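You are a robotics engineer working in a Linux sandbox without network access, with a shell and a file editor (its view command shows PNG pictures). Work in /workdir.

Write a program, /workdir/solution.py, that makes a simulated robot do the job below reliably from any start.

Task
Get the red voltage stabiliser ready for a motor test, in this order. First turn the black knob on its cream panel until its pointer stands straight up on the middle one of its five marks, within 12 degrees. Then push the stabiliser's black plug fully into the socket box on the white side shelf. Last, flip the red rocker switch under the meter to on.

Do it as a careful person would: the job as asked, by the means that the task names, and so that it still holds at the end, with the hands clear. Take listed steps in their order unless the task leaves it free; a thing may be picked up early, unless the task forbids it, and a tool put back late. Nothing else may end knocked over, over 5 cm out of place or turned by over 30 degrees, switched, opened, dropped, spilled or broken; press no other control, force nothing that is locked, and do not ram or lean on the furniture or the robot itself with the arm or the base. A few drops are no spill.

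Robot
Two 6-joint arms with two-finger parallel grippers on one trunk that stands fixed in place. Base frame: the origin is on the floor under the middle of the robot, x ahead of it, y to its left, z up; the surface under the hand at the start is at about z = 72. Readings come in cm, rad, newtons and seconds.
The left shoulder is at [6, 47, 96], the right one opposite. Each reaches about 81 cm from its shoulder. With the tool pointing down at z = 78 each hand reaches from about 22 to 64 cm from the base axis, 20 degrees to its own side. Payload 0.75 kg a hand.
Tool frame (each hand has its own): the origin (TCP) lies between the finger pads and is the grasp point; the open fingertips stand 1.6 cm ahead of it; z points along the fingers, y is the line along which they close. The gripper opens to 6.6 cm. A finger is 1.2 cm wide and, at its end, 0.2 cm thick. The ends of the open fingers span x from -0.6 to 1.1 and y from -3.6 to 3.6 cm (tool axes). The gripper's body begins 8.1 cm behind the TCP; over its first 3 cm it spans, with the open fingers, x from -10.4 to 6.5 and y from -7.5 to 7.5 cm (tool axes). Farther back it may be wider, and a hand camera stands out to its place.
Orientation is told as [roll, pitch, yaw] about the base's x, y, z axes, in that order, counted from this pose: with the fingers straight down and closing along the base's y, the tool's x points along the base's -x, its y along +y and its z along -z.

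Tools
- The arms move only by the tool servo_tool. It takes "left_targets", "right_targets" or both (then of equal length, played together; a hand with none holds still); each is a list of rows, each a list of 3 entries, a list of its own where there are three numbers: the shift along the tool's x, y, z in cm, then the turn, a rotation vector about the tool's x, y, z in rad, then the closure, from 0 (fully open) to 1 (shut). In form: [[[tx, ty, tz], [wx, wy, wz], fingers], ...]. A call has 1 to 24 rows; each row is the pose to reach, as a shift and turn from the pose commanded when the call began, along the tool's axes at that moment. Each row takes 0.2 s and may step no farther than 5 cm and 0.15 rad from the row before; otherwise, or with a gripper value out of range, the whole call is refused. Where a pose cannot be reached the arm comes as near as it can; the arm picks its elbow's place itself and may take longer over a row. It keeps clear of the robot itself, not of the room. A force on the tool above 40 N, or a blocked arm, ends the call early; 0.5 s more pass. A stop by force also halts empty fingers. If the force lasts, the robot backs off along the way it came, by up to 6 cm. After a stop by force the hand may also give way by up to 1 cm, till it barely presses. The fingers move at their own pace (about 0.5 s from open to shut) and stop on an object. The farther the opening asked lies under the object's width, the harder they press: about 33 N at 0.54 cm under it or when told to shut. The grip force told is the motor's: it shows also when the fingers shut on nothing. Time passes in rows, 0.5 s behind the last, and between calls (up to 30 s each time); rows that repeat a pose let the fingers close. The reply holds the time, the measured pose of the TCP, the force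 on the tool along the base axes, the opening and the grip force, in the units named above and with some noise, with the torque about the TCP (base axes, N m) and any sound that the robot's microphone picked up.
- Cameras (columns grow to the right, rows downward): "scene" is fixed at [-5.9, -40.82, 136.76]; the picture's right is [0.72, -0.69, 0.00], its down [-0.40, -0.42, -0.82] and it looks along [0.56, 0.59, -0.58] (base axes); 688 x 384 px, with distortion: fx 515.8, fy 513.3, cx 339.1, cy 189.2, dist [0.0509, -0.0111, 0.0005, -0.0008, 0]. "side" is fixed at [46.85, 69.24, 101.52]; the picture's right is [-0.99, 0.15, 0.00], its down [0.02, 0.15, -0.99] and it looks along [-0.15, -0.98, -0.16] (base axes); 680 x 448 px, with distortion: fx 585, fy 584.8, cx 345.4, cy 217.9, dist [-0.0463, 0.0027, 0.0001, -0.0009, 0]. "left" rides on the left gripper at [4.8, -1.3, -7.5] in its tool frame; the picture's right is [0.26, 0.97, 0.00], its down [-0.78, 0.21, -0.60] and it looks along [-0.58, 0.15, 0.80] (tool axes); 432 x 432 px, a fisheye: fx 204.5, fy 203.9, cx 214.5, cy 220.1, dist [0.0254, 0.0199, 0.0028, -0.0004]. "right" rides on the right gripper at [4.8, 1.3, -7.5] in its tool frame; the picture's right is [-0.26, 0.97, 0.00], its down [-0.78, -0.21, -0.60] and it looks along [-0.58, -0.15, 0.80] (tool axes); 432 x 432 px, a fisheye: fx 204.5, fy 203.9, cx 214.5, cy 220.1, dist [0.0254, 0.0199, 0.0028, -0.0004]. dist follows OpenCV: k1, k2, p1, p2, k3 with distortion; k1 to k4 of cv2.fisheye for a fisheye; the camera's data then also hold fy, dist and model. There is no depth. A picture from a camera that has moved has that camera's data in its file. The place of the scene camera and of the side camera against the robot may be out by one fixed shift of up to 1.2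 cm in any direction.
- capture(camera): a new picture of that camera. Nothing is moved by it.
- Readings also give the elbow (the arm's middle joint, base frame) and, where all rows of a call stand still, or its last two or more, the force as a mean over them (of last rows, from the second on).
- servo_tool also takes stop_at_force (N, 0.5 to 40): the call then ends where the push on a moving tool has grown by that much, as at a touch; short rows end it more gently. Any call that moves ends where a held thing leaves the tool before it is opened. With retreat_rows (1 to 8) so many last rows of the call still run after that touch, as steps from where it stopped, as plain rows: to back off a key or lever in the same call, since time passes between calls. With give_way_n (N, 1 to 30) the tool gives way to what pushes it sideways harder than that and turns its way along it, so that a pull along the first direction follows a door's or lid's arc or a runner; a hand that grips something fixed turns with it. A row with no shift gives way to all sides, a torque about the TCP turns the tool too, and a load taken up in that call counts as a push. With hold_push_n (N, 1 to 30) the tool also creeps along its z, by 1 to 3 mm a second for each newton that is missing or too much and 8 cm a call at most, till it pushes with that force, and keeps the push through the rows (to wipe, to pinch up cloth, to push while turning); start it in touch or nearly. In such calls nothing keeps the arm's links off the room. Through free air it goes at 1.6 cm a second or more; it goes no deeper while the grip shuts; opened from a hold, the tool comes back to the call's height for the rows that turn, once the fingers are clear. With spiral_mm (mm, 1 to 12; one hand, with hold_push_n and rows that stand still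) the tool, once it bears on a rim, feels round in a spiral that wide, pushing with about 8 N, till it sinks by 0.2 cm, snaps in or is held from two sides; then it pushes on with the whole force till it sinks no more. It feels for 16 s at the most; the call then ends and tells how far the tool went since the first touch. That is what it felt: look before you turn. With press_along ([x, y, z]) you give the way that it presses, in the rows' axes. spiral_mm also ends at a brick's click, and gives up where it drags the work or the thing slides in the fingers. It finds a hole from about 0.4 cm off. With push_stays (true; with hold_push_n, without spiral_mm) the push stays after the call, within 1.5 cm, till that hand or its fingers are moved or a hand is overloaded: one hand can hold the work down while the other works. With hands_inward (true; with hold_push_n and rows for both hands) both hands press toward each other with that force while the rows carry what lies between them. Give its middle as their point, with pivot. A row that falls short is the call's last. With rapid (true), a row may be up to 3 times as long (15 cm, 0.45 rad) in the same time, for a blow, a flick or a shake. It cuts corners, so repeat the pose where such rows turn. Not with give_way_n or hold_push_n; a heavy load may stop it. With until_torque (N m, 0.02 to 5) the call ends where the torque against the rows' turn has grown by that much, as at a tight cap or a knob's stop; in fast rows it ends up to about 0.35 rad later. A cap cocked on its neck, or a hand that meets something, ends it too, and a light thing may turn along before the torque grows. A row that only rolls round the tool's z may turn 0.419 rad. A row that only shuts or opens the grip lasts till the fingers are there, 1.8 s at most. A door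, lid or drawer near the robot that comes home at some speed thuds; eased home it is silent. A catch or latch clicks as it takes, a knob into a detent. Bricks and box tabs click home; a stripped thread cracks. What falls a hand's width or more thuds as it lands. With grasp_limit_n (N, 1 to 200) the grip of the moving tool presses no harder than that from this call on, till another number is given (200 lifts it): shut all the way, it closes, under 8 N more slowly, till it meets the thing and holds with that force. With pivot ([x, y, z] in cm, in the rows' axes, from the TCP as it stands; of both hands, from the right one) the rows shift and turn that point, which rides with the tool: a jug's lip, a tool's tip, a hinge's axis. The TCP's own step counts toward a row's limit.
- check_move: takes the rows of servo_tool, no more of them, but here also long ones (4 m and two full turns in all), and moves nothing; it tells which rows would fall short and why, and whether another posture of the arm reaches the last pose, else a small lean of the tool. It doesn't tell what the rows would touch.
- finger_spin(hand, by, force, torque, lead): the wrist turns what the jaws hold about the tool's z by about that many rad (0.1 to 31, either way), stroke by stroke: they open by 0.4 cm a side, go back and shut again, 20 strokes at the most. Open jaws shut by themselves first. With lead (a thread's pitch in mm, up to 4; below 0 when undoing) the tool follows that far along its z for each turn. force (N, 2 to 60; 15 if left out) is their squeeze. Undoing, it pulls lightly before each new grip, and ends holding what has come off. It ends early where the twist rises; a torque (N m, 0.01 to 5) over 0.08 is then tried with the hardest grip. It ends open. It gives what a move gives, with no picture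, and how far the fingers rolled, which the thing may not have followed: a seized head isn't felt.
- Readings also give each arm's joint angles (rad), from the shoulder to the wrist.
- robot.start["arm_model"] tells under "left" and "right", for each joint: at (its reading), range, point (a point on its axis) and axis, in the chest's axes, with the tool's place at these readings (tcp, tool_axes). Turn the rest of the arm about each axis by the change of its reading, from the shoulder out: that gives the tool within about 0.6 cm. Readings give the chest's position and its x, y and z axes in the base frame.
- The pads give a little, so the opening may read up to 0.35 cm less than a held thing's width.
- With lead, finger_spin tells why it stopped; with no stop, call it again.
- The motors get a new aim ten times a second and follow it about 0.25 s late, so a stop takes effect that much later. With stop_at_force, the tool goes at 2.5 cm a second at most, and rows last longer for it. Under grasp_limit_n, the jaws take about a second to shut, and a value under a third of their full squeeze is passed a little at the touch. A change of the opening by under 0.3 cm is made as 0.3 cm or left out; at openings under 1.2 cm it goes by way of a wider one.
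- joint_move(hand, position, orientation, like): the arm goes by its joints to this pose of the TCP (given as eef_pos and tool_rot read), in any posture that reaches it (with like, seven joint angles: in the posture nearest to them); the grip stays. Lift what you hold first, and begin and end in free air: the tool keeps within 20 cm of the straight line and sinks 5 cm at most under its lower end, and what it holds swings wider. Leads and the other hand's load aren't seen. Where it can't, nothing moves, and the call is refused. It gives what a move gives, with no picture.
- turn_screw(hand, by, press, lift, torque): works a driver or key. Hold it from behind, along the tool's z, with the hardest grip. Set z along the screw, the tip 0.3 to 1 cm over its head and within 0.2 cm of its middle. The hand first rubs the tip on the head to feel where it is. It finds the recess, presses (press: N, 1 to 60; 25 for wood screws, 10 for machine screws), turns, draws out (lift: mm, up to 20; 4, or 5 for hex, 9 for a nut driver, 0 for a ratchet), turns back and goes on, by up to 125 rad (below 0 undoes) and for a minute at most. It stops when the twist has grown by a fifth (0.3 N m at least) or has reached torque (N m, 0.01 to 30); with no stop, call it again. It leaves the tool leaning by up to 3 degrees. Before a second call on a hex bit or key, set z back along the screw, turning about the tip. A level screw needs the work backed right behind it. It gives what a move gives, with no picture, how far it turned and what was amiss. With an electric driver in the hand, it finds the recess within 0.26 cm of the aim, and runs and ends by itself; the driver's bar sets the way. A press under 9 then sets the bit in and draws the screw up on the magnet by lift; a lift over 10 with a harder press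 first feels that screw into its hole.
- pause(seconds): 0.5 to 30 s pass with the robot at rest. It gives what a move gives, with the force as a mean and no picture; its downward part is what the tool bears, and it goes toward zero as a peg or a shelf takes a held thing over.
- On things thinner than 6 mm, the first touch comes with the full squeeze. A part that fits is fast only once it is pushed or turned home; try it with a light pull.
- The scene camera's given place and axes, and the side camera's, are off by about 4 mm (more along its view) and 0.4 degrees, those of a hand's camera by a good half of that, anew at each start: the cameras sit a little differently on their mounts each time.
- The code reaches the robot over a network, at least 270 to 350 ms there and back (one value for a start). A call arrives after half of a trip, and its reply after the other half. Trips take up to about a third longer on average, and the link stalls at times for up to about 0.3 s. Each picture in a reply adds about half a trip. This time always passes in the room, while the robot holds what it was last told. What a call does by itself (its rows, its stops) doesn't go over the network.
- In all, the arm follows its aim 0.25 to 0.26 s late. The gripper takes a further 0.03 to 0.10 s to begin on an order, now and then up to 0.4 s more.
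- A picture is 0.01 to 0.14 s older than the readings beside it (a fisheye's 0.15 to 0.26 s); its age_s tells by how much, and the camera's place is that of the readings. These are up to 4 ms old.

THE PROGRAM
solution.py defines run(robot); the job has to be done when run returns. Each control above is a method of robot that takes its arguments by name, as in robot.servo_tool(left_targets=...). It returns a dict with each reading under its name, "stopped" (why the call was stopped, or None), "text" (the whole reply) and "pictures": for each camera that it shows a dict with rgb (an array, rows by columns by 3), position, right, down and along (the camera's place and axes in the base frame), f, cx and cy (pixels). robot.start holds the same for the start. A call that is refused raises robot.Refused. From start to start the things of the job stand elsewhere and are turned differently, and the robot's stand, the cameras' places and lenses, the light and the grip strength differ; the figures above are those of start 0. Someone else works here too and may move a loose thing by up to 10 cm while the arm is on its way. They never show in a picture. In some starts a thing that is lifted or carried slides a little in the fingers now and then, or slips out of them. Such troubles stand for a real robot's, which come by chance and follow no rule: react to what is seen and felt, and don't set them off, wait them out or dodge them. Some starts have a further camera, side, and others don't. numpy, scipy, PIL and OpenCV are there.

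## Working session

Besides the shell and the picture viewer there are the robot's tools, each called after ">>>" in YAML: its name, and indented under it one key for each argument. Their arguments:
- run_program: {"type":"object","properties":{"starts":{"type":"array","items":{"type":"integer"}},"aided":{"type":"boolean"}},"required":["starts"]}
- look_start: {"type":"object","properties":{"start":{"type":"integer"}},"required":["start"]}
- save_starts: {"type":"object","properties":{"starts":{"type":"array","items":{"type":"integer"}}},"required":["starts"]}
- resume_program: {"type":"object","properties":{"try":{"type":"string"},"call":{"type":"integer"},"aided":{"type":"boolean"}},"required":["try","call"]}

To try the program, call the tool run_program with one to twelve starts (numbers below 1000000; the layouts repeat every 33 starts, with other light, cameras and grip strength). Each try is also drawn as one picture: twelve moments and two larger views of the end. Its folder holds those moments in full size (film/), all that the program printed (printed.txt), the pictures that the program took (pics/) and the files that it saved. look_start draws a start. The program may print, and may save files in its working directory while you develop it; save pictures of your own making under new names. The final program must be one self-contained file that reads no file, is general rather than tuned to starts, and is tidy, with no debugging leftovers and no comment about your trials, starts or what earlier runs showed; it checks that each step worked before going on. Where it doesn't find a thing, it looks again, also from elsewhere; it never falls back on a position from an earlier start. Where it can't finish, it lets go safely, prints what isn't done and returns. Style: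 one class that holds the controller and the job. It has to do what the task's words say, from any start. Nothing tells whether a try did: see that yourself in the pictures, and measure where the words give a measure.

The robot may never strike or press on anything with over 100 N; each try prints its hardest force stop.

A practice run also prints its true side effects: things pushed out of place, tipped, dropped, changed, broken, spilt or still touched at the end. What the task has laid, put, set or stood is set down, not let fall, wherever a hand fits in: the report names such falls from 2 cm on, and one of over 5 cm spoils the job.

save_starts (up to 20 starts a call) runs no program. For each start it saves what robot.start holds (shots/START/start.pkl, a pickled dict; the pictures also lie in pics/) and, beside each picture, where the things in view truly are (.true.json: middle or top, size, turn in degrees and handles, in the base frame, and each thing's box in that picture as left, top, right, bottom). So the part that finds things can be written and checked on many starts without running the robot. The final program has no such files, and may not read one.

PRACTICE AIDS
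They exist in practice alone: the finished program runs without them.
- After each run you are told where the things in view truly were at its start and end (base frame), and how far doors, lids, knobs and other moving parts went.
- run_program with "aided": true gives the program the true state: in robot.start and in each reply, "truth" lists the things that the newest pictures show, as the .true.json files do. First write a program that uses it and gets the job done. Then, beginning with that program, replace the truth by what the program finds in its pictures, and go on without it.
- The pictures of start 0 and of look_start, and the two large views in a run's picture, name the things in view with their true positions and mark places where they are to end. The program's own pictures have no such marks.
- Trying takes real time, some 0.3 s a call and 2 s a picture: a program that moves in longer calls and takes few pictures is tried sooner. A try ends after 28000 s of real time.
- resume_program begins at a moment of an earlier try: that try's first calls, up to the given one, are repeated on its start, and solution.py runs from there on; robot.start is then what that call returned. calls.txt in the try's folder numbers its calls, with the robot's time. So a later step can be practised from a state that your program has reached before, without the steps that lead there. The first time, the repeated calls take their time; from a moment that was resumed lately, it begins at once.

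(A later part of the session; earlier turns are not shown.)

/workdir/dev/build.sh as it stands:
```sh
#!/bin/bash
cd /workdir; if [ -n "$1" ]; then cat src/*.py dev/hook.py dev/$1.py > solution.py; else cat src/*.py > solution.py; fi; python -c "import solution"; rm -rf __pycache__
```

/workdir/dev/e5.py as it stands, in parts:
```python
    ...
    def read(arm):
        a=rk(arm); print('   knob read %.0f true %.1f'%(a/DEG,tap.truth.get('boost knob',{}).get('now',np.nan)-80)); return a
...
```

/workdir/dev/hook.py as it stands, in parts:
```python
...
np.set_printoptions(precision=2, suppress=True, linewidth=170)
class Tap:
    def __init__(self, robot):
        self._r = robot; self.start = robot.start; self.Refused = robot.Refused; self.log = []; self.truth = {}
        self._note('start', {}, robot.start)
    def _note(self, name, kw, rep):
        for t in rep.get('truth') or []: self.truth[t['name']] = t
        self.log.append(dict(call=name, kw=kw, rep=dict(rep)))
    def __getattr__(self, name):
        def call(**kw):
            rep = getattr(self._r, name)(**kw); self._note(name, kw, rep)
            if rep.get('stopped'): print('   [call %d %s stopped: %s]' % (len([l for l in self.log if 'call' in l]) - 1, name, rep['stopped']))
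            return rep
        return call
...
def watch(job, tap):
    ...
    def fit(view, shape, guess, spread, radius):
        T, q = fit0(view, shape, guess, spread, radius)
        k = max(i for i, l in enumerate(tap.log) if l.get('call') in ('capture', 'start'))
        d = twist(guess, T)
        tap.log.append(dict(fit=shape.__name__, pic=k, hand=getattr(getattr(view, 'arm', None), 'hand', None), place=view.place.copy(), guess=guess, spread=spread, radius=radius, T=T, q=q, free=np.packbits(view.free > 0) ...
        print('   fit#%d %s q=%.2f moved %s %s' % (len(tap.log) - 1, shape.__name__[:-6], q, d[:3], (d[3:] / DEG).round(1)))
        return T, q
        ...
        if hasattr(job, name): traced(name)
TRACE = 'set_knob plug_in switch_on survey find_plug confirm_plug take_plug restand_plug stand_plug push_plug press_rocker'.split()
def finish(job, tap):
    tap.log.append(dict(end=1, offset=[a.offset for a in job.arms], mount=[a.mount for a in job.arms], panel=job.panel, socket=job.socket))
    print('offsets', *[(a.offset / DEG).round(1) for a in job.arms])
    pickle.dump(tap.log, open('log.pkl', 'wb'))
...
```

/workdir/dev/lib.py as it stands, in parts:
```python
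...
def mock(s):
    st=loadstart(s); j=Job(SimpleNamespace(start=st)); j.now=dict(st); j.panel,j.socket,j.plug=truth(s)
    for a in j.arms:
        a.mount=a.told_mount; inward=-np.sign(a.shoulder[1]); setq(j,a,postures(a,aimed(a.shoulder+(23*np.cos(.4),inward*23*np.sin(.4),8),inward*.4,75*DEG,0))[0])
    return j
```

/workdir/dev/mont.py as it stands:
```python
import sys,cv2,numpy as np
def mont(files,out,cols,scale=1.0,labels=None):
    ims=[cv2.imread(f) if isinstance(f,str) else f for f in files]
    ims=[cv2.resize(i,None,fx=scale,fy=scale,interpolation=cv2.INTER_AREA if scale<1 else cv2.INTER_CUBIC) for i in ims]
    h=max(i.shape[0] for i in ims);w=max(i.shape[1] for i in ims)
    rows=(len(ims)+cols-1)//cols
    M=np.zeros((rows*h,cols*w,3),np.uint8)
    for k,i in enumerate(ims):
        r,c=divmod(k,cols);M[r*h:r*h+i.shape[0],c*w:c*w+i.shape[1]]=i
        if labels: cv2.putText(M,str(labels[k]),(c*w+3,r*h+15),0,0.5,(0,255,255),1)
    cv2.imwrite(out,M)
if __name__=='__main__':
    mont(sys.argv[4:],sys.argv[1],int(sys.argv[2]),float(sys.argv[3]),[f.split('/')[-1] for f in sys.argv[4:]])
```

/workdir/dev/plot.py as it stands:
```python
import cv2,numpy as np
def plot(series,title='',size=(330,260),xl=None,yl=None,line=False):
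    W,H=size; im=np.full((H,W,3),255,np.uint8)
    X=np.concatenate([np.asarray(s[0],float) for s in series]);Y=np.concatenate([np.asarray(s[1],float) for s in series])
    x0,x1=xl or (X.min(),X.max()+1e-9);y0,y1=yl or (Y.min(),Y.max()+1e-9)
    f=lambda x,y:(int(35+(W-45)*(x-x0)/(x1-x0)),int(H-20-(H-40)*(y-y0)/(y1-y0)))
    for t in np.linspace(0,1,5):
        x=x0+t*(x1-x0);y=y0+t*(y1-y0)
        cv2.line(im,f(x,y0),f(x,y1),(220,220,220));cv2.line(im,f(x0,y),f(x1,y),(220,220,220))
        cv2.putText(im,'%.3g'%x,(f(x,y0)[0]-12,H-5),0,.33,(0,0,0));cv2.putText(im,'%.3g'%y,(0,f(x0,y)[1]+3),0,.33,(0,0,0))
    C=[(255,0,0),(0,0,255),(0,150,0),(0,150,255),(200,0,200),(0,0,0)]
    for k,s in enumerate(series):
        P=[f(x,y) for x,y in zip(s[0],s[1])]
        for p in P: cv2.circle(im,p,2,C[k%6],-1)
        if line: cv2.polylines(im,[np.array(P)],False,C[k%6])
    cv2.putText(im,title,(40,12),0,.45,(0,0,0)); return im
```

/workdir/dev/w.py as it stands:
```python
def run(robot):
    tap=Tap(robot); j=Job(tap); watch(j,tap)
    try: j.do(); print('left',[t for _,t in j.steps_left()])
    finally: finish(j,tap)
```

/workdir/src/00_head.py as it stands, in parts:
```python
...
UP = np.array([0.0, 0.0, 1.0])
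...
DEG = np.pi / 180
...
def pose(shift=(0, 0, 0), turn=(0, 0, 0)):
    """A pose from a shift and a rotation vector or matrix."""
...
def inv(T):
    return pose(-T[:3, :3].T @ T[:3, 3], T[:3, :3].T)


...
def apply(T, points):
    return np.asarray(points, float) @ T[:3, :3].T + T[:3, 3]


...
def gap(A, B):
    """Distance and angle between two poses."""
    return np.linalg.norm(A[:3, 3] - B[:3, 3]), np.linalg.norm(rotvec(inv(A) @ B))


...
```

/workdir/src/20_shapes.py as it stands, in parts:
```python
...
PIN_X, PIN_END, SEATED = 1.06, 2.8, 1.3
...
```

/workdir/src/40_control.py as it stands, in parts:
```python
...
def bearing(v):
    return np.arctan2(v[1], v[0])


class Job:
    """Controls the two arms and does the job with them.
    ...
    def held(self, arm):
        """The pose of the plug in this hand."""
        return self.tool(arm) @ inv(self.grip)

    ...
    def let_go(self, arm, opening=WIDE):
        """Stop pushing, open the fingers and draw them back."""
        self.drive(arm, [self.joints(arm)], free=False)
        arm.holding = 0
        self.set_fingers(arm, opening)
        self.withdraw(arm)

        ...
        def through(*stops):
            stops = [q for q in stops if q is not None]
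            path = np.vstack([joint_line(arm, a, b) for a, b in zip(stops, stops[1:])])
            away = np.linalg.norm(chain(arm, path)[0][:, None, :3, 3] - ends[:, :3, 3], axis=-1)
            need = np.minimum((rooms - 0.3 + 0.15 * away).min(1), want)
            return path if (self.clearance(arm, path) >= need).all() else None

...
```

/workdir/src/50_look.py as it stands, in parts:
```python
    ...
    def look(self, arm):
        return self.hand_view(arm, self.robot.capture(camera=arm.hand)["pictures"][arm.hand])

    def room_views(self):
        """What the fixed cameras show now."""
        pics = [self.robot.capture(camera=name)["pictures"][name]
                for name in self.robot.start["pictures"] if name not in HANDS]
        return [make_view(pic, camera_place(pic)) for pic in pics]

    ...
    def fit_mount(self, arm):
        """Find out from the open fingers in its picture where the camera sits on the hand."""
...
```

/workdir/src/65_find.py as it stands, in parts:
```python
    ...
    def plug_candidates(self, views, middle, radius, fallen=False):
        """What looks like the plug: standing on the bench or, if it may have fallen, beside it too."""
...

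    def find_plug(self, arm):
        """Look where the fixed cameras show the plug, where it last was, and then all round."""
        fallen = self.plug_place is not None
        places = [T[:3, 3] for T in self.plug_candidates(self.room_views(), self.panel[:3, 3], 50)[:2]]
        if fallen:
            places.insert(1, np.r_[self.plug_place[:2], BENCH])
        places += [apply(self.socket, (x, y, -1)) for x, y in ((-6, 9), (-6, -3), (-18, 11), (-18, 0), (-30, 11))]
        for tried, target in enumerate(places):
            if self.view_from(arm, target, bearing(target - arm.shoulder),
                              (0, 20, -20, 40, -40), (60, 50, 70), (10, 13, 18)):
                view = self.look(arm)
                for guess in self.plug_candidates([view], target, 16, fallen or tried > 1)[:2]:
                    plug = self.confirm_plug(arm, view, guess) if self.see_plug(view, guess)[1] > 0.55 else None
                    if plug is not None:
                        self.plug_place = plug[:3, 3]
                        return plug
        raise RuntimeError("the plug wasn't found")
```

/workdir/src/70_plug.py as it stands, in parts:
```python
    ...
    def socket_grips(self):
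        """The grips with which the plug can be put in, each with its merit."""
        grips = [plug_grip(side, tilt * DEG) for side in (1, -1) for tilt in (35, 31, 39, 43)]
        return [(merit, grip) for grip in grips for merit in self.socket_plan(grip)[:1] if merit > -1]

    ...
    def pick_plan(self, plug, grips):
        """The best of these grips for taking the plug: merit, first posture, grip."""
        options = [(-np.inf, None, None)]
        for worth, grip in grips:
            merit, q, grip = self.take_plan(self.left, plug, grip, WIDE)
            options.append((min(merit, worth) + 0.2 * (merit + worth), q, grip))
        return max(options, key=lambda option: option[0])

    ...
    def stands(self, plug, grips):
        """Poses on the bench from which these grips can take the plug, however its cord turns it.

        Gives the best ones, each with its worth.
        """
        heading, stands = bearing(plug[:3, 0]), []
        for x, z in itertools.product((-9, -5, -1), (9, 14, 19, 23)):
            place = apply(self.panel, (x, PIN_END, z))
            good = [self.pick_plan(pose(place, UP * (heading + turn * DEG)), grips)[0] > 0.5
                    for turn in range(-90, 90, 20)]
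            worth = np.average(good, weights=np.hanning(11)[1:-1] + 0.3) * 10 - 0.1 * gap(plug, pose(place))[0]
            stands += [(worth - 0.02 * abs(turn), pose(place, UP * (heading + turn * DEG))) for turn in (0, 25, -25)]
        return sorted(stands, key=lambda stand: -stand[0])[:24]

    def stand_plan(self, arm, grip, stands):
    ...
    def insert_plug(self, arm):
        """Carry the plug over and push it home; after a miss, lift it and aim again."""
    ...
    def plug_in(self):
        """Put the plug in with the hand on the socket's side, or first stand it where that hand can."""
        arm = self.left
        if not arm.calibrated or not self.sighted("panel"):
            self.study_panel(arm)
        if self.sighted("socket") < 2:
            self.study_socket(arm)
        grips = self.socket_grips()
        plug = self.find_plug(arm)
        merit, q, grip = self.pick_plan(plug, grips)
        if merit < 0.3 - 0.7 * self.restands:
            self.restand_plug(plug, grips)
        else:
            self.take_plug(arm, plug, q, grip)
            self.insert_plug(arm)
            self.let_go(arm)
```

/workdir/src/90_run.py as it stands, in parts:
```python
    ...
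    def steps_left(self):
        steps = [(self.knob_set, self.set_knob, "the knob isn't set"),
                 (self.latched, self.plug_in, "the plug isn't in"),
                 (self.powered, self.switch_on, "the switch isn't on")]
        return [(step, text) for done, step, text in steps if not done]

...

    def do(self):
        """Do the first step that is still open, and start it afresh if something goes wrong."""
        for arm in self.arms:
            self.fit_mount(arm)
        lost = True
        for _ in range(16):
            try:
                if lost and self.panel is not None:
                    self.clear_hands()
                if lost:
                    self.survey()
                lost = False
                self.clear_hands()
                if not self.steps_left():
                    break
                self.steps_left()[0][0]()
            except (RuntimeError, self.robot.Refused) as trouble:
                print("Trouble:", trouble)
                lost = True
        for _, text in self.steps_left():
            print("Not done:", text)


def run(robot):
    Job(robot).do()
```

View /workdir/dev/m.png

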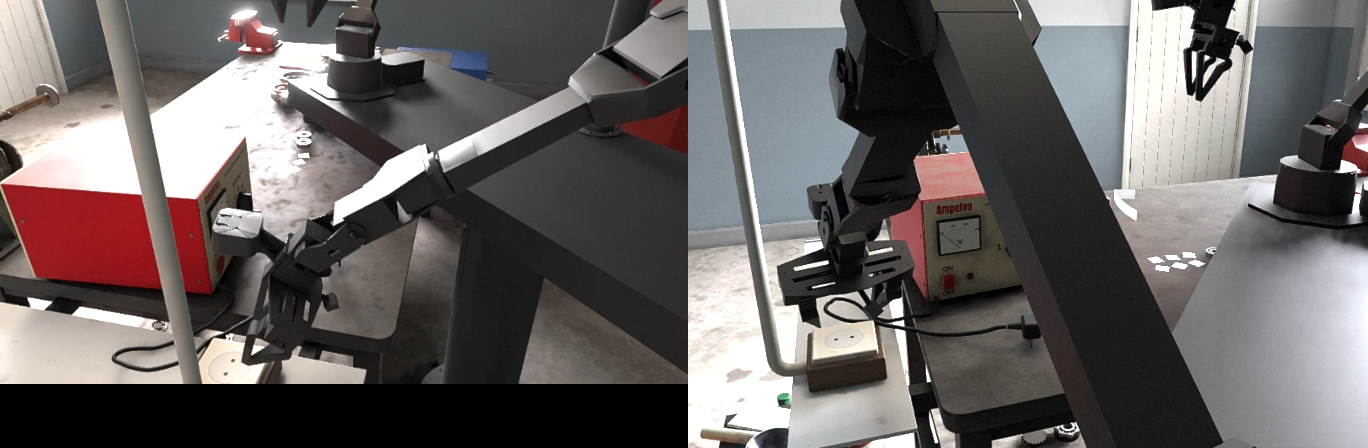

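View /workdir/dev/m2.png

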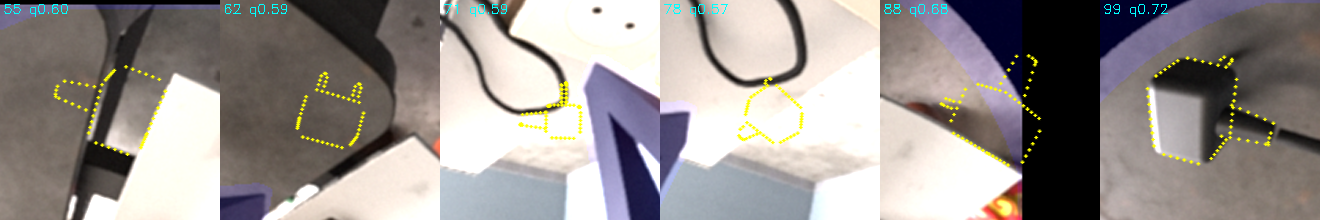

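```bash
cd /workdir; cat > dev/s1.py <<'E'
exec(open('dev/lib.py').read())
import time
for s in map(int,sys.argv[1:]):
    j=mock(s); t=time.time(); grips=j.socket_grips(); print('start',s,'grips',[(round(m,1)) for m,g in grips],'plug in panel',apply(inv(j.panel),j.plug[:3,3]).round(1),'yaw',round(bearing(j.plug[:3,0])/DEG),'merit',round(j.pick_plan(j.plug,grips)[0],2))
    h=bearing(j.plug[:3,0])
    for x,z in itertools.product((-9,-5,-1),(9,14,19,23)):
        p=apply(j.panel,(x,PIN_END,z)); print((x,z),p[:2].round(0),' '.join('%5.1f'%max(j.pick_plan(pose(p,UP*(h+t*DEG)),grips)[0],-9) for t in range(-80,81,20)))
    print(time.time()-t)
E
python dev/s1.py 3 17 29
```

```text
start 3 grips [np.float64(0.6), np.float64(-0.3), np.float64(1.5), np.float64(1.3), np.float64(0.6), np.float64(-0.3), np.float64(1.5), np.float64(1.3)] plug in panel [-0.3  2.8 16.7] yaw 123 merit -inf
(-9, 9) [50. -1.]   2.1   2.2   1.4  -9.0  -9.0  -9.0  -9.0   1.5   2.2
(-9, 14) [46.  2.]   1.1   2.2   2.2   1.6  -9.0  -9.0   1.8   2.2   2.2
(-9, 19) [42.  6.]   0.5   2.1   2.2   2.2   1.7   2.0   2.2   2.2   1.8
(-9, 23) [39.  8.]   1.3   1.9   2.1   2.2   2.2   2.2   2.2   2.1   1.9
(-5, 9) [47. -4.]   2.2   2.0   0.9  -9.0  -9.0  -9.0  -9.0   1.5   2.2
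(-5, 14) [44. -1.]   1.1   2.2   2.2   1.1  -9.0  -9.0   1.8   2.2   2.0
(-5, 19) [40.  3.]   0.8   2.1   2.2   2.2   1.0   2.1   2.2   2.2   1.2
(-5, 23) [37.  5.]   1.2   2.0   2.2   2.2   2.2   2.2   2.2   2.1   1.6
(-1, 9) [45. -7.]   2.2   1.7  -9.0  -9.0  -9.0  -9.0  -9.0   1.4   2.1
(-1, 14) [41. -4.]   1.5   2.2   2.0  -9.0  -9.0  -9.0   1.8   2.2   1.8
(-1, 19) [37. -0.]   1.0   2.2   2.2   2.1  -9.0   2.0   2.2   2.2   1.0
(-1, 23) [34.  2.]   1.2   2.1   2.2   2.2   1.7   2.2   2.2   2.1   1.1
3.6531667709350586
start 17 grips [np.float64(0.7), np.float64(0.3), np.float64(0.2), np.float64(0.7), np.float64(0.3), np.float64(0.2)] plug in panel [-10.4   2.8  12.1] yaw 75 merit -inf
(-9, 9) [31. 25.]   1.2   1.1   1.1   1.0  -0.0   0.1   1.0   1.0   1.2
(-9, 14) [26. 24.]   0.6   1.1  -9.0  -9.0   0.7   0.6   0.9   0.7   1.2
(-9, 19) [21. 24.]  -9.0  -9.0  -9.0   0.9   1.2   1.2   1.2   0.3  -9.0
(-9, 23) [17. 23.]  -9.0  -9.0  -9.0  -9.0   0.4   1.1  -9.0  -9.0  -9.0
(-5, 9) [31. 21.]   0.6   1.1   1.1   1.0   0.3   0.5   1.1   1.1   1.2
(-5, 14) [26. 20.]   0.9   1.1  -9.0   0.5   0.9   0.6   0.9   0.7   1.2
(-5, 19) [21. 20.]  -9.0  -9.0  -9.0   1.1   1.2   1.2   1.2   0.6  -9.0
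(-5, 23) [17. 20.]  -9.0  -9.0  -9.0  -9.0   0.7   1.2  -9.0  -9.0  -9.0
(-1, 9) [32. 17.]   0.9   1.1   1.0   1.0   0.5   0.5   1.2   1.2   1.2
(-1, 14) [27. 16.]   1.1   1.1  -9.0   0.5   0.5   0.6   0.9   0.6   1.2
(-1, 19) [22. 16.]  -9.0  -9.0  -9.0   1.2   1.2   1.2   1.2   1.0  -9.0
(-1, 23) [18. 16.]  -9.0  -9.0  -9.0  -9.0   1.0   1.2  -9.0  -9.0  -9.0
4.262086868286133
start 29 grips [np.float64(0.9), np.float64(0.6), np.float64(0.6), np.float64(-0.1), np.float64(0.9), np.float64(0.6), np.float64(0.6), np.float64(-0.1)] plug in panel [4.8 2.8 8.2] yaw -103 merit -inf
(-9, 9) [43. -1.]   1.4   1.4   1.4   1.4   1.4   1.3  -9.0  -9.0   1.3
(-9, 14) [39.  2.]   1.4   1.4   1.0   1.4   1.4   1.4   1.3   1.4   1.4
(-9, 19) [35.  6.]   1.4   1.3   0.6   1.4   1.4   1.4   1.4   1.4   1.4
(-9, 23) [32.  8.]   1.4   1.0   0.9   1.4   1.0   1.4   1.5   1.5   1.4
(-5, 9) [40. -4.]   1.4   1.5   1.5   1.4   1.4   0.7  -9.0  -9.0   1.2
(-5, 14) [36. -1.]   1.4   1.4   1.0   1.4   1.4   1.4   0.8   1.3   1.4
(-5, 19) [33.  3.]   1.4   0.9   0.8   1.4   1.3   1.4   1.4   1.4   1.4
(-5, 23) [30.  5.]   1.4   0.7  -1.1  -9.0  -9.0   1.3   1.4   1.4   1.4
(-1, 9) [38. -7.]   1.4   1.5   1.5   1.4   1.3  -9.0  -9.0  -9.0   1.0
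(-1, 14) [34. -4.]   1.4   1.4   1.3   1.4   1.4   1.4  -9.0   1.3   1.4
(-1, 19) [30. -0.]   1.4   0.9   0.8   0.6  -9.0  -9.0   1.3   1.4   1.4
(-1, 23) [27.  2.]   1.4  -9.0  -9.0  -9.0  -9.0   1.3   1.4   1.4   1.4
2.996640920639038
```

```bash
cd /workdir; python - <<'E'
import re
def sub(f,a,b):
    s=open(f).read(); assert s.count(a)==1,(f,a,s.count(a)); open(f,'w').write(s.replace(a,b))
sub('src/70_plug.py','''        heading, stands = bearing(plug[:3, 0]), []
        for x, z in itertools.product((-9, -5, -1), (9, 14, 19, 23)):
            place = apply(self.panel, (x, PIN_END, z))
            good = [self.pick_plan(pose(place, UP * (heading + turn * DEG)), grips)[0] > 0.5
                    for turn in range(-90, 90, 20)]
            worth = np.average(good, weights=np.hanning(11)[1:-1] + 0.3) * 10 - 0.1 * gap(plug, pose(place))[0]
            stands += [(worth - 0.02 * abs(turn), pose(place, UP * (heading + turn * DEG))) for turn in (0, 25, -25)]
        return sorted(stands, key=lambda stand: -stand[0])[:24]
''','''        turns, stands = np.arange(-80, 81, 20), []
        for x, z in itertools.product((-9, -5, -1), (9, 14, 19, 23)):
            place = apply(self.panel, (x, PIN_END, z))
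            poses = [pose(place, UP * (bearing(plug[:3, 0]) + turn * DEG)) for turn in turns]
            merits = np.clip([self.pick_plan(T, grips)[0] for T in poses], 0, 1)
            for turn, T in zip(turns[2:-2], poses[2:-2]):
                likely = np.exp(-((turns - 0.7 * turn) / 35) ** 2) + 0.05
                stands.append((10 * np.average(merits, weights=likely) - 0.08 * gap(plug, T)[0] - 0.02 * abs(turn), T))
        return sorted(stands, key=lambda stand: -stand[0])[:24]
''')
sub('src/70_plug.py','''        arm = self.left
        if not arm.calibrated''','''        arm, views = self.left, self.room_views()
        if not arm.calibrated''')
sub('src/70_plug.py','plug = self.find_plug(arm)','plug = self.find_plug(arm, views)')
sub('src/65_find.py','def find_plug(self, arm):','def find_plug(self, arm, views):')
sub('src/65_find.py','self.plug_candidates(self.room_views(), self.panel','self.plug_candidates(views, self.panel')
sub('src/70_plug.py','''            self.insert_plug(arm)
            self.let_go(arm)
''','''            self.insert_plug(arm)
            seat = self.held(arm)
            self.let_go(arm)
            self.fit(self.look(arm), plug_shape, seat, [0.3] * 3 + [0.03] * 3, 15)
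''')
s=open('src/90_run.py').read()
s=s[:s.index('    def do(self):')]+'''    def attempt(self, step, *arguments):
        """Run a step; tells whether it went through."""
        try:
            step(*arguments)
        except (RuntimeError, self.robot.Refused) as trouble:
            print("Trouble:", trouble)
            return False
        return True

    def do(self):
        """Do the first step that is still open, and start it afresh if something goes wrong."""
        for arm in self.arms:
            self.fit_mount(arm)
        smooth = self.attempt(self.survey)
        for _ in range(16):
            if not self.steps_left():
                break
            smooth = (self.attempt(self.clear_hands) and (smooth or self.attempt(self.survey))
                      and self.attempt(self.steps_left()[0][0]))
        if not self.attempt(self.clear_hands):
            for arm in self.arms:
                self.attempt(self.let_go, arm)
                self.attempt(self.park, arm)
        for _, text in self.steps_left():
            print("Not done:", text)


def run(robot):
    Job(robot).do()
'''
open('src/90_run.py','w').write(s)
h=open('dev/hook.py').read()
h=h.replace("class Tap:","""import builtins
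def print(*a, **k):
    if a and str(a[0]).startswith(('Trouble', 'Not done', 'left [', 'SUM', 'checkpoint')): builtins.print(*a, **k)
    if 'robot_run' in globals():
        with open('trace.txt', 'a') as f: builtins.print(*a, **k, file=f)
    elif not (a and str(a[0]).startswith(('Trouble', 'Not done', 'left [', 'SUM', 'checkpoint'))): builtins.print(*a, **k)
class Tap:""",1).replace("self._r = robot;","globals()['robot_run'] = 1; self._r = robot;",1)
open('dev/hook.py','w').write(h)
open('dev/w.py','w').write('''def run(robot):
    tap=Tap(robot); j=Job(tap); watch(j,tap)
    try: j.do()
    finally:
        finish(j,tap); t=open('trace.txt').read()
        print('SUM',{k:t.count('> '+k) for k in 'turn_knob find_plug confirm_plug restand_plug take_plug push_plug press_rocker'.split()})
''')
sub('dev/hook.py',"TRACE = 'set_knob","TRACE = 'turn_knob set_knob")
E
dev/build.sh w
```

```text
(no output)
```

>>> run_program:
  starts: [2,4,5,6,7,8,13,15,17,23,29]
  aided: true

```text
start 2: the program ran to its end; ended at 216 s after 87 calls; force stops 0; side effects: none; picture: runs/021_start2/film.png
truly, at the start (base frame, cm): boost knob middle [55.1, -7.7, 79.6], turned to 0.0 degrees (shut 0.0, open 160.0); stabiliser plug middle [33.2, 1.0, 74.0], turned 61.0 degrees; socket middle [46.0, 20.0, 72.5], turned 90.0 degrees; stabiliser switch middle [54.5, 3.9, 75.6], turned to -12.0 degrees (shut -12.0, open 12.0); stabiliser cord middle [51.7, 7.1, 75.2]; purple slot pick middle [62.7, -14.9, 73.0], turned -175.0 degrees; insulation film square middle [55.7, -35.0, 72.0], its own corners [[57.3, -34.7, 72.0], [55.4, -33.4, 72.0], [54.1, -35.3, 72.0], [56.0, -36.6, 72.0]], 100% lying open; voltage stabiliser middle [70.1, -2.2, 80.6], turned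 95.0 degrees; bearing cup middle [66.5, -22.2, 72.8], turned 90.0 degrees; insulation film square middle [55.7, -38.6, 72.0], its own corners [[57.4, -38.8, 72.0], [55.9, -37.0, 72.0], [54.0, -38.4, 72.0], [55.5, -40.2, 72.0]], 100% lying open; wooden tool handle middle [69.7, -16.4, 73.3], turned -169.0 degrees; insulation film square middle [59.5, -39.4, 72.0], its own corners [[60.4, -40.8, 72.0], [60.9, -38.5, 72.0], [58.6, -38.0, 72.0], [58.1, -40.2, 72.0]], 100% lying open; insulation film square middle [55.7, -42.2, 72.0], its own corners [[57.2, -42.8, 72.0], [56.4, -40.7, 72.0], [54.2, -41.6, 72.0], [55.0, -43.7, 72.0]], 100% lying open; insulation film square middle [59.5, -43.0, 72.0], its own corners [[60.0, -44.6, 72.0], [61.1, -42.6, 72.0], [59.0, -41.4, 72.0], [57.9, -43.4, 72.0]], 100% lying open; ball bearing middle [57.3, -47.3, 72.5], turned 90.0 degrees
truly, at the end (base frame, cm): boost knob middle [55.1, -7.7, 79.6], turned to 80.0 degrees (shut 0.0, open 160.0); stabiliser plug middle [47.0, 20.0, 73.9], turned 90.0 degrees; socket middle [46.0, 20.0, 72.5], turned 90.0 degrees; stabiliser switch middle [54.5, 3.9, 75.8], turned to 12.0 degrees (shut -12.0, open 12.0); insulation film square middle [55.7, -38.6, 72.0], its own corners [[57.4, -38.8, 72.0], [55.9, -37.0, 72.0], [54.0, -38.4, 72.0], [55.5, -40.2, 72.0]], 100% lying open; insulation film square middle [55.7, -35.0, 72.0], its own corners [[57.3, -34.7, 72.0], [55.4, -33.4, 72.0], [54.1, -35.3, 72.0], [56.0, -36.6, 72.0]], 100% lying open; insulation film square middle [55.7, -42.2, 72.0], its own corners [[57.2, -42.8, 72.0], [56.4, -40.7, 72.0], [54.2, -41.6, 72.0], [55.0, -43.7, 72.0]], 100% lying open
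truly, parts that move: boost knob turns from 0 (shut) to 160 (open) degrees: 0 at the start, 0 to 81.8 on the way, 80 at the end; stabiliser switch turns from -12 (shut) to 12 (open) degrees: -12 at the start, -12 to 12 on the way, 12 at the end; voltmeter needle turns from 0 (shut) to 90 (open) degrees: -0 at the start, -0 to 64.6 on the way, 64.6 at the end; small counter wheel turns from 0 (shut) to 360 (open) degrees: 0 at the start, 0 to 0 on the way, 0 at the end
SUM {'turn_knob': 2, 'find_plug': 1, 'confirm_plug': 1, 'restand_plug': 0, 'take_plug': 1, 'push_plug': 1, 'press_rocker': 1}

start 4: the program ran to its end; ended at 196 s after 84 calls; force stops 0; side effects: none; picture: runs/021_start4/film.png
truly, at the start (base frame, cm): boost knob middle [44.1, -19.7, 79.6], turned to 0.0 degrees (shut 0.0, open 160.0); stabiliser plug middle [35.4, 5.8, 74.0], turned -10.0 degrees; socket middle [57.3, 6.4, 72.5], turned 45.0 degrees; stabiliser switch middle [51.9, -11.1, 75.6], turned to -12.0 degrees (shut -12.0, open 12.0); voltage stabiliser middle [58.6, -26.3, 80.6], turned 50.0 degrees; purple slot pick middle [44.4, -30.1, 73.0], turned 140.0 degrees; wooden tool handle middle [48.3, -36.2, 73.3], turned 146.0 degrees; bearing cup middle [42.0, -38.0, 72.8], turned 45.0 degrees; steel pin middle [45.1, -44.0, 72.1], turned 45.0 degrees; capacitor with a cream lead middle [55.7, -41.1, 73.5], turned 146.0 degrees; gas lighter middle [53.7, -46.2, 72.6], turned 7.0 degrees; green wire offcut middle [50.0, -49.8, 72.1], turned 45.0 degrees; sandpaper piece middle [54.9, -48.2, 72.0], its own corners [[53.1, -48.9, 72.0], [56.7, -48.8, 72.0], [56.6, -47.5, 72.0], [53.1, -47.7, 72.0]], 100% lying open; small motor rotor middle [44.9, -51.4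, 74.0], turned 107.0 degrees; small counter wheel middle [75.6, -43.1, 86.4], turned to 0.0 degrees (shut 0.0, open 360.0); insulation film square middle [27.4, -42.6, 72.0], its own corners [[27.5, -44.3, 72.0], [29.0, -42.6, 72.0], [27.2, -41.0, 72.0], [25.7, -42.7, 72.0]], 100% lying open
truly, at the end (base frame, cm): boost knob middle [44.1, -19.7, 79.6], turned to 80.0 degrees (shut 0.0, open 160.0); stabiliser plug middle [57.9, 5.7, 73.9], turned 44.0 degrees; socket middle [57.3, 6.4, 72.5], turned 45.0 degrees; stabiliser switch middle [51.9, -11.1, 75.8], turned to 12.0 degrees (shut -12.0, open 12.0); insulation film square middle [25.2, -39.4, 72.0], its own corners [[26.6, -40.3, 72.0], [26.2, -38.0, 72.0], [23.9, -38.5, 72.0], [24.3, -40.7, 72.0]], 100% lying open; insulation film square middle [27.4, -42.6, 72.0], its own corners [[27.5, -44.3, 72.0], [29.0, -42.6, 72.0], [27.2, -41.0, 72.0], [25.7, -42.7, 72.0]], 100% lying open; insulation film square middle [22.7, -41.9, 72.0], its own corners [[23.7, -43.2, 72.0], [24.0, -40.9, 72.0], [21.6, -40.6, 72.0], [21.4, -42.9, 72.0]], 100% lying open; insulation film square middle [24.8, -45.2, 72.0], its own corners [[24.5, -46.8, 72.0], [26.4, -45.6, 72.0], [25.2, -43.6, 72.0], [23.2, -44.8, 72.0]], 100% lying open; insulation film square middle [20.2, -44.5, 72.0], its own corners [[20.8, -46.0, 72.0], [21.7, -43.9, 72.0], [19.5, -42.9, 72.0], [18.6, -45.0, 72.0]], 100% lying open; insulation film square middle [22.3, -47.7, 72.0], its own corners [[21.5, -49.2, 72.0], [23.7, -48.6, 72.0], [23.1, -46.3, 72.0], [20.9, -46.9, 72.0]], 100% lying open; ball bearing middle [17.7, -49.2, 72.5], turned 45.0 degrees; bearing cup middle [42.0, -38.0, 72.8], turned 45.0 degrees; ball bearing middle [15.6, -53.0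, 72.5], turned 45.0 degrees; purple slot pick middle [44.4, -30.1, 73.0], turned 140.0 degrees; wooden tool handle middle [48.3, -36.2, 73.3], turned 146.0 degrees; small motor rotor middle [44.9, -51.4, 74.0], turned 107.0 degrees
truly, parts that move: boost knob turns from 0 (shut) to 160 (open) degrees: 0 at the start, 0 to 80.2 on the way, 80 at the end; stabiliser switch turns from -12 (shut) to 12 (open) degrees: -12 at the start, -12 to 12 on the way, 12 at the end; small counter wheel turns from 0 (shut) to 360 (open) degrees: 0 at the start, 0 to 0 on the way, 0 at the end; voltmeter needle turns from 0 (shut) to 90 (open) degrees: -0 at the start, -0 to 64.6 on the way, 64.6 at the end
SUM {'turn_knob': 2, 'find_plug': 1, 'confirm_plug': 1, 'restand_plug': 0, 'take_plug': 1, 'push_plug': 1, 'press_rocker': 1}

start 5: the program ran to its end; ended at 245 s after 110 calls; force stops 0; side effects: none; picture: runs/021_start5/film.png
truly, at the start (base frame, cm): boost knob middle [40.5, -16.1, 79.6], turned to 0.0 degrees (shut 0.0, open 160.0); stabiliser plug middle [36.3, -12.6, 74.0], turned -158.0 degrees; socket middle [53.7, 9.9, 72.5], turned 45.0 degrees; stabiliser switch middle [48.4, -7.6, 75.6], turned to -12.0 degrees (shut -12.0, open 12.0); stabiliser cord middle [44.0, 4.4, 74.5]; voltage stabiliser middle [55.1, -22.8, 80.6], turned 50.0 degrees; purple slot pick middle [40.9, -26.6, 73.0], turned 140.0 degrees; bearing cup middle [38.4, -34.5, 72.8], turned 45.0 degrees; wooden tool handle middle [44.7, -32.6, 73.3], turned 146.0 degrees; insulation film square middle [21.7, -35.9, 72.0], its own corners [[23.1, -36.8, 72.0], [22.7, -34.5, 72.0], [20.3, -34.9, 72.0], [20.7, -37.2, 72.0]], 100% lying open; insulation film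 square middle [23.8, -39.1, 72.0], its own corners [[24.0, -40.8, 72.0], [25.5, -39.0, 72.0], [23.7, -37.5, 72.0], [22.2, -39.2, 72.0]], 100% lying open; capacitor with a cream lead middle [52.2, -37.6, 73.5], turned 146.0 degrees; insulation film square middle [19.2, -38.4, 72.0], its own corners [[20.2, -39.7, 72.0], [20.5, -37.4, 72.0], [18.1, -37.1, 72.0], [17.8, -39.4, 72.0]], 100% lying open; insulation film square middle [21.3, -41.7, 72.0], its own corners [[20.9, -43.3, 72.0], [22.9, -42.1, 72.0], [21.6, -40.0, 72.0], [19.7, -41.2, 72.0]], 100% lying open; gas lighter middle [50.2, -42.7, 72.6], turned 7.0 degrees; small motor rotor middle [41.4, -47.9, 74.0], turned 107.0 degrees
truly, at the end (base frame, cm): boost knob middle [40.5, -16.1, 79.6], turned to 80.0 degrees (shut 0.0, open 160.0); stabiliser plug middle [53.1, 10.6, 73.9], turned -135.0 degrees; socket middle [53.7, 9.9, 72.5], turned 45.0 degrees; stabiliser switch middle [48.4, -7.6, 75.8], turned to 12.0 degrees (shut -12.0, open 12.0); insulation film square middle [23.8, -39.1, 72.0], its own corners [[24.0, -40.8, 72.0], [25.5, -39.0, 72.0], [23.7, -37.5, 72.0], [22.2, -39.2, 72.0]], 100% lying open; insulation film square middle [21.7, -35.9, 72.0], its own corners [[23.1, -36.8, 72.0], [22.7, -34.5, 72.0], [20.3, -34.9, 72.0], [20.7, -37.2, 72.0]], 100% lying open; insulation film square middle [21.3, -41.7, 72.0], its own corners [[20.9, -43.3, 72.0], [22.9, -42.1, 72.0], [21.6, -40.0, 72.0], [19.7, -41.2, 72.0]], 100% lying open; bearing cup middle [38.4, -34.5, 72.8], turned 45.0 degrees; insulation film square middle [19.2, -38.4, 72.0], its own corners [[20.2, -39.7, 72.0], [20.5, -37.4, 72.0], [18.1, -37.1, 72.0], [17.8, -39.4, 72.0]], 100% lying open; insulation film square middle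 [18.7, -44.2, 72.0], its own corners [[17.9, -45.7, 72.0], [20.2, -45.1, 72.0], [19.5, -42.7, 72.0], [17.3, -43.3, 72.0]], 100% lying open; insulation film square middle [16.6, -40.9, 72.0], its own corners [[17.2, -42.5, 72.0], [18.2, -40.4, 72.0], [16.0, -39.4, 72.0], [15.0, -41.5, 72.0]], 100% lying open; small motor rotor middle [41.4, -47.9, 74.0], turned 107.0 degrees; wooden tool handle middle [44.7, -32.6, 73.3], turned 146.0 degrees; purple slot pick middle [40.9, -26.6, 73.0], turned 140.0 degrees; voltage stabiliser middle [55.1, -22.8, 80.6], turned 50.0 degrees; gas lighter middle [50.2, -42.7, 72.6], turned 7.0 degrees
truly, parts that move: boost knob turns from 0 (shut) to 160 (open) degrees: 0 at the start, 0 to 80.6 on the way, 80 at the end; stabiliser switch turns from -12 (shut) to 12 (open) degrees: -12 at the start, -12 to 12 on the way, 12 at the end; voltmeter needle turns from 0 (shut) to 90 (open) degrees: -0 at the start, -0 to 64.6 on the way, 64.6 at the end; small counter wheel turns from 0 (shut) to 360 (open) degrees: 0 at the start, 0 to 0 on the way, 0 at the end
SUM {'turn_knob': 2, 'find_plug': 1, 'confirm_plug': 1, 'restand_plug': 0, 'take_plug': 1, 'push_plug': 2, 'press_rocker': 1}

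start 6: the program ran to its end; ended at 204 s after 90 calls; force stops 0; side effects: none; picture: runs/021_start6/film.png
truly, at the start (base frame, cm): boost knob middle [44.1, -12.6, 79.6], turned to 0.0 degrees (shut 0.0, open 160.0); stabiliser plug middle [40.5, -4.7, 74.0], turned 175.0 degrees; socket middle [57.3, 13.4, 72.5], turned 45.0 degrees; stabiliser switch middle [51.9, -4.0, 75.6], turned to -12.0 degrees (shut -12.0, open 12.0); voltage stabiliser middle [58.6, -19.3, 80.6], turned 50.0 degrees; stabiliser cord middle [53.0, 9.0, 72.8]; purple slot pick middle [44.4, -23.1, 73.0], turned 140.0 degrees; bearing cup middle [41.9, -30.9, 72.8], turned 45.0 degrees; wooden tool handle middle [48.3, -29.1, 73.3], turned 146.0 degrees; insulation film square middle [25.2, -32.3, 72.0], its own corners [[26.6, -33.2, 72.0], [26.2, -31.0, 72.0], [23.9, -31.4, 72.0], [24.3, -33.7, 72.0]], 100% lying open; insulation film square middle [27.4, -35.6, 72.0], its own corners [[27.5, -37.2, 72.0], [29.0, -35.5, 72.0], [27.2, -33.9, 72.0], [25.7, -35.7, 72.0]], 100% lying open; insulation film square middle [22.7, -34.9, 72.0], its own corners [[23.7, -36.2, 72.0], [24.0, -33.9, 72.0], [21.6, -33.6, 72.0], [21.4, -35.9, 72.0]], 100% lying open; insulation film square middle [24.8, -38.1, 72.0], its own corners [[24.5, -39.7, 72.0], [26.4, -38.5, 72.0], [25.2, -36.5, 72.0], [23.2, -37.7, 72.0]], 100% lying open; insulation film square middle [20.1, -37.4, 72.0], its own corners [[20.8, -38.9, 72.0], [21.7, -36.8, 72.0], [19.5, -35.9, 72.0], [18.6, -38.0, 72.0]], 100% lying open; insulation film square middle [22.3, -40.7, 72.0], its own corners [[21.5, -42.1, 72.0], [23.7, -41.5, 72.0], [23.1, -39.2, 72.0], [20.8, -39.8, 72.0]], 100% lying open;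 capacitor with a cream lead middle [55.7, -34.0, 73.5], turned 146.0 degrees
truly, at the end (base frame, cm): boost knob middle [44.1, -12.6, 79.6], turned to 80.0 degrees (shut 0.0, open 160.0); stabiliser plug middle [56.6, 14.1, 73.9], turned -134.0 degrees; socket middle [57.3, 13.4, 72.5], turned 45.0 degrees; stabiliser switch middle [51.9, -4.1, 75.8], turned to 12.0 degrees (shut -12.0, open 12.0); insulation film square middle [24.8, -38.1, 72.0], its own corners [[24.5, -39.7, 72.0], [26.4, -38.5, 72.0], [25.2, -36.5, 72.0], [23.2, -37.7, 72.0]], 100% lying open; insulation film square middle [27.4, -35.6, 72.0], its own corners [[27.5, -37.2, 72.0], [29.0, -35.5, 72.0], [27.2, -33.9, 72.0], [25.7, -35.7, 72.0]], 100% lying open; insulation film square middle [22.7, -34.9, 72.0], its own corners [[23.7, -36.2, 72.0], [24.0, -33.9, 72.0], [21.6, -33.6, 72.0], [21.4, -35.9, 72.0]], 100% lying open; insulation film square middle [22.3, -40.7, 72.0], its own corners [[21.5, -42.1, 72.0], [23.7, -41.5, 72.0], [23.1, -39.2, 72.0], [20.8, -39.8, 72.0]], 100% lying open; insulation film square middle [25.2, -32.3, 72.0], its own corners [[26.6, -33.2, 72.0], [26.2, -31.0, 72.0], [23.9, -31.4, 72.0], [24.3, -33.7, 72.0]], 100% lying open; insulation film square middle [20.1, -37.4, 72.0], its own corners [[20.8, -38.9, 72.0], [21.7, -36.8, 72.0], [19.5, -35.9, 72.0], [18.6, -38.0, 72.0]], 100% lying open; ball bearing middle [17.7, -42.1, 72.5], turned 45.0 degrees; ball bearing middle [15.5, -46.0, 72.5], turned 45.0 degrees; bearing cup middle [41.9, -30.9, 72.8], turned 45.0 degrees; small motor rotor middle [44.9, -44.3, 74.0], turned 107.0 degrees; wooden tool handle middle [48.3, -29.1, 73.3], turned 146.0 degrees; purple slot pick middle [44.4, -23.1, 73.0],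 turned 140.0 degrees
truly, parts that move: boost knob turns from 0 (shut) to 160 (open) degrees: 0 at the start, 0 to 80.6 on the way, 80 at the end; stabiliser switch turns from -12 (shut) to 12 (open) degrees: -12 at the start, -12 to 12 on the way, 12 at the end; lighter button slides from 0 (shut) to 4 (open) mm: -0 at the start, -0 to -0 on the way, -0 at the end; voltmeter needle turns from 0 (shut) to 90 (open) degrees: -0 at the start, -0 to 64.6 on the way, 64.6 at the end
SUM {'turn_knob': 2, 'find_plug': 1, 'confirm_plug': 1, 'restand_plug': 0, 'take_plug': 1, 'push_plug': 1, 'press_rocker': 1}

start 7: the program ran to its end; ended at 211 s after 96 calls; force stops 0; side effects: none; picture: runs/021_start7/film.png
truly, at the start (base frame, cm): boost knob middle [40.5, -16.1, 79.6], turned to 0.0 degrees (shut 0.0, open 160.0); stabiliser plug middle [30.1, -2.0, 74.0], turned 148.0 degrees; socket middle [53.7, 9.9, 72.5], turned 45.0 degrees; stabiliser switch middle [48.4, -7.6, 75.6], turned to -12.0 degrees (shut -12.0, open 12.0); voltage stabiliser middle [55.1, -22.8, 80.6], turned 50.0 degrees; purple slot pick middle [40.9, -26.6, 73.0], turned 140.0 degrees; bearing cup middle [38.4, -34.5, 72.8], turned 45.0 degrees; wooden tool handle middle [44.7, -32.6, 73.3], turned 146.0 degrees; stabiliser cord middle [48.3, 7.1, 73.0]; steel pin middle [41.5, -40.5, 72.1], turned 45.0 degrees; insulation film square middle [21.7, -35.9, 72.0], its own corners [[23.1, -36.8, 72.0], [22.7, -34.5, 72.0], [20.3, -34.9, 72.0], [20.7, -37.2, 72.0]], 100% lying open; insulation film square middle [23.8, -39.1, 72.0], its own corners [[24.0, -40.8, 72.0], [25.5, -39.0, 72.0], [23.7, -37.5, 72.0], [22.2, -39.2, 72.0]], 100% lying open; insulation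 film square middle [19.2, -38.4, 72.0], its own corners [[20.2, -39.7, 72.0], [20.5, -37.4, 72.0], [18.1, -37.1, 72.0], [17.8, -39.4, 72.0]], 100% lying open; capacitor with a cream lead middle [52.2, -37.6, 73.5], turned 146.0 degrees; insulation film square middle [21.3, -41.7, 72.0], its own corners [[20.9, -43.3, 72.0], [22.9, -42.1, 72.0], [21.6, -40.0, 72.0], [19.7, -41.2, 72.0]], 100% lying open; gas lighter middle [50.2, -42.7, 72.6], turned 7.0 degrees
truly, at the end (base frame, cm): boost knob middle [40.5, -16.1, 79.6], turned to 80.0 degrees (shut 0.0, open 160.0); stabiliser plug middle [53.1, 10.6, 73.9], turned -135.0 degrees; socket middle [53.7, 9.9, 72.5], turned 45.0 degrees; stabiliser switch middle [48.4, -7.6, 75.8], turned to 12.0 degrees (shut -12.0, open 12.0); insulation film square middle [23.8, -39.1, 72.0], its own corners [[24.0, -40.8, 72.0], [25.5, -39.0, 72.0], [23.7, -37.5, 72.0], [22.2, -39.2, 72.0]], 100% lying open; insulation film square middle [21.7, -35.9, 72.0], its own corners [[23.1, -36.8, 72.0], [22.7, -34.5, 72.0], [20.3, -34.9, 72.0], [20.7, -37.2, 72.0]], 100% lying open; insulation film square middle [21.3, -41.7, 72.0], its own corners [[20.9, -43.3, 72.0], [22.9, -42.1, 72.0], [21.6, -40.0, 72.0], [19.7, -41.2, 72.0]], 100% lying open; insulation film square middle [19.2, -38.4, 72.0], its own corners [[20.2, -39.7, 72.0], [20.5, -37.4, 72.0], [18.1, -37.1, 72.0], [17.8, -39.4, 72.0]], 100% lying open; bearing cup middle [38.4, -34.5, 72.8], turned 45.0 degrees; insulation film square middle [18.7, -44.2, 72.0], its own corners [[17.9, -45.7, 72.0], [20.2, -45.1, 72.0], [19.5, -42.7, 72.0], [17.3, -43.3, 72.0]], 100% lying open; insulation film square middle [16.6, -40.9, 72.0], its own corners [[17.2, -42.5, 72.0],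 [18.2, -40.4, 72.0], [16.0, -39.4, 72.0], [15.0, -41.5, 72.0]], 100% lying open; ball bearing middle [14.1, -45.7, 72.5], turned 45.0 degrees; small motor rotor middle [41.4, -47.9, 74.0], turned 107.0 degrees; wooden tool handle middle [44.7, -32.6, 73.3], turned 146.0 degrees; purple slot pick middle [40.9, -26.6, 73.0], turned 140.0 degrees; ball bearing middle [12.0, -49.5, 72.5], turned 45.0 degrees
truly, parts that move: boost knob turns from 0 (shut) to 160 (open) degrees: 0 at the start, 0 to 80 on the way, 80 at the end; stabiliser switch turns from -12 (shut) to 12 (open) degrees: -12 at the start, -12 to 12 on the way, 12 at the end; voltmeter needle turns from 0 (shut) to 90 (open) degrees: -0 at the start, -0 to 64.6 on the way, 64.6 at the end; small counter wheel turns from 0 (shut) to 360 (open) degrees: 0 at the start, 0 to 0 on the way, 0 at the end
SUM {'turn_knob': 2, 'find_plug': 1, 'confirm_plug': 1, 'restand_plug': 0, 'take_plug': 1, 'push_plug': 2, 'press_rocker': 1}

start 8: the program ran to its end; ended at 209 s after 93 calls; force stops 0; side effects: none; picture: runs/021_start8/film.png
truly, at the start (base frame, cm): boost knob middle [40.5, -16.1, 79.6], turned to 0.0 degrees (shut 0.0, open 160.0); stabiliser plug middle [43.4, -2.7, 74.0], turned -135.0 degrees; socket middle [53.7, 9.9, 72.5], turned 45.0 degrees; stabiliser switch middle [48.4, -7.6, 75.6], turned to -12.0 degrees (shut -12.0, open 12.0); voltage stabiliser middle [55.1, -22.8, 80.6], turned 50.0 degrees; purple slot pick middle [40.9, -26.6, 73.0], turned 140.0 degrees; wooden tool handle middle [44.7, -32.6, 73.3], turned 146.0 degrees; bearing cup middle [38.4, -34.5, 72.8], turned 45.0 degrees; insulation film square middle [21.7, -35.9, 72.0], its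 own corners [[23.1, -36.8, 72.0], [22.7, -34.5, 72.0], [20.3, -34.9, 72.0], [20.7, -37.2, 72.0]], 100% lying open; insulation film square middle [23.8, -39.1, 72.0], its own corners [[24.0, -40.8, 72.0], [25.5, -39.0, 72.0], [23.7, -37.5, 72.0], [22.2, -39.2, 72.0]], 100% lying open; capacitor with a cream lead middle [52.2, -37.6, 73.5], turned 146.0 degrees; gas lighter middle [50.2, -42.7, 72.6], turned 7.0 degrees; insulation film square middle [19.2, -38.4, 72.0], its own corners [[20.2, -39.7, 72.0], [20.5, -37.4, 72.0], [18.1, -37.1, 72.0], [17.8, -39.4, 72.0]], 100% lying open; stabiliser cord middle [54.7, 0.9, 71.8]; insulation film square middle [21.3, -41.7, 72.0], its own corners [[20.9, -43.3, 72.0], [22.9, -42.1, 72.0], [21.6, -40.0, 72.0], [19.7, -41.2, 72.0]], 100% lying open; small motor rotor middle [41.4, -47.9, 74.0], turned 107.0 degrees
truly, at the end (base frame, cm): boost knob middle [40.5, -16.1, 79.6], turned to 80.0 degrees (shut 0.0, open 160.0); stabiliser plug middle [53.1, 10.6, 73.9], turned -135.0 degrees; socket middle [53.7, 9.9, 72.5], turned 45.0 degrees; stabiliser switch middle [48.4, -7.6, 75.8], turned to 12.0 degrees (shut -12.0, open 12.0); insulation film square middle [23.8, -39.1, 72.0], its own corners [[24.0, -40.8, 72.0], [25.5, -39.0, 72.0], [23.7, -37.5, 72.0], [22.2, -39.2, 72.0]], 100% lying open; insulation film square middle [21.7, -35.9, 72.0], its own corners [[23.1, -36.8, 72.0], [22.7, -34.5, 72.0], [20.3, -34.9, 72.0], [20.7, -37.2, 72.0]], 100% lying open; insulation film square middle [21.3, -41.7, 72.0], its own corners [[20.9, -43.3, 72.0], [22.9, -42.1, 72.0], [21.6, -40.0, 72.0], [19.7, -41.2, 72.0]], 100% lying open; insulation film square middle [19.2, -38.4, 72.0], its own corners [[20.2, -39.7, 72.0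], [20.5, -37.4, 72.0], [18.1, -37.1, 72.0], [17.8, -39.4, 72.0]], 100% lying open; bearing cup middle [38.4, -34.5, 72.8], turned 45.0 degrees; insulation film square middle [18.7, -44.2, 72.0], its own corners [[17.9, -45.7, 72.0], [20.2, -45.1, 72.0], [19.5, -42.7, 72.0], [17.3, -43.3, 72.0]], 100% lying open; insulation film square middle [16.6, -40.9, 72.0], its own corners [[17.2, -42.5, 72.0], [18.2, -40.4, 72.0], [16.0, -39.4, 72.0], [15.0, -41.5, 72.0]], 100% lying open; small motor rotor middle [41.4, -47.9, 74.0], turned 107.0 degrees; wooden tool handle middle [44.7, -32.6, 73.3], turned 146.0 degrees; purple slot pick middle [40.9, -26.6, 73.0], turned 140.0 degrees; gas lighter middle [50.2, -42.7, 72.6], turned 7.0 degrees; voltage stabiliser middle [55.1, -22.8, 80.6], turned 50.0 degrees
truly, parts that move: boost knob turns from 0 (shut) to 160 (open) degrees: 0 at the start, 0 to 80.6 on the way, 80 at the end; stabiliser switch turns from -12 (shut) to 12 (open) degrees: -12 at the start, -12 to 12 on the way, 12 at the end; voltmeter needle turns from 0 (shut) to 90 (open) degrees: -0 at the start, -0 to 64.6 on the way, 64.6 at the end; small counter wheel turns from 0 (shut) to 360 (open) degrees: 0 at the start, 0 to 0 on the way, 0 at the end
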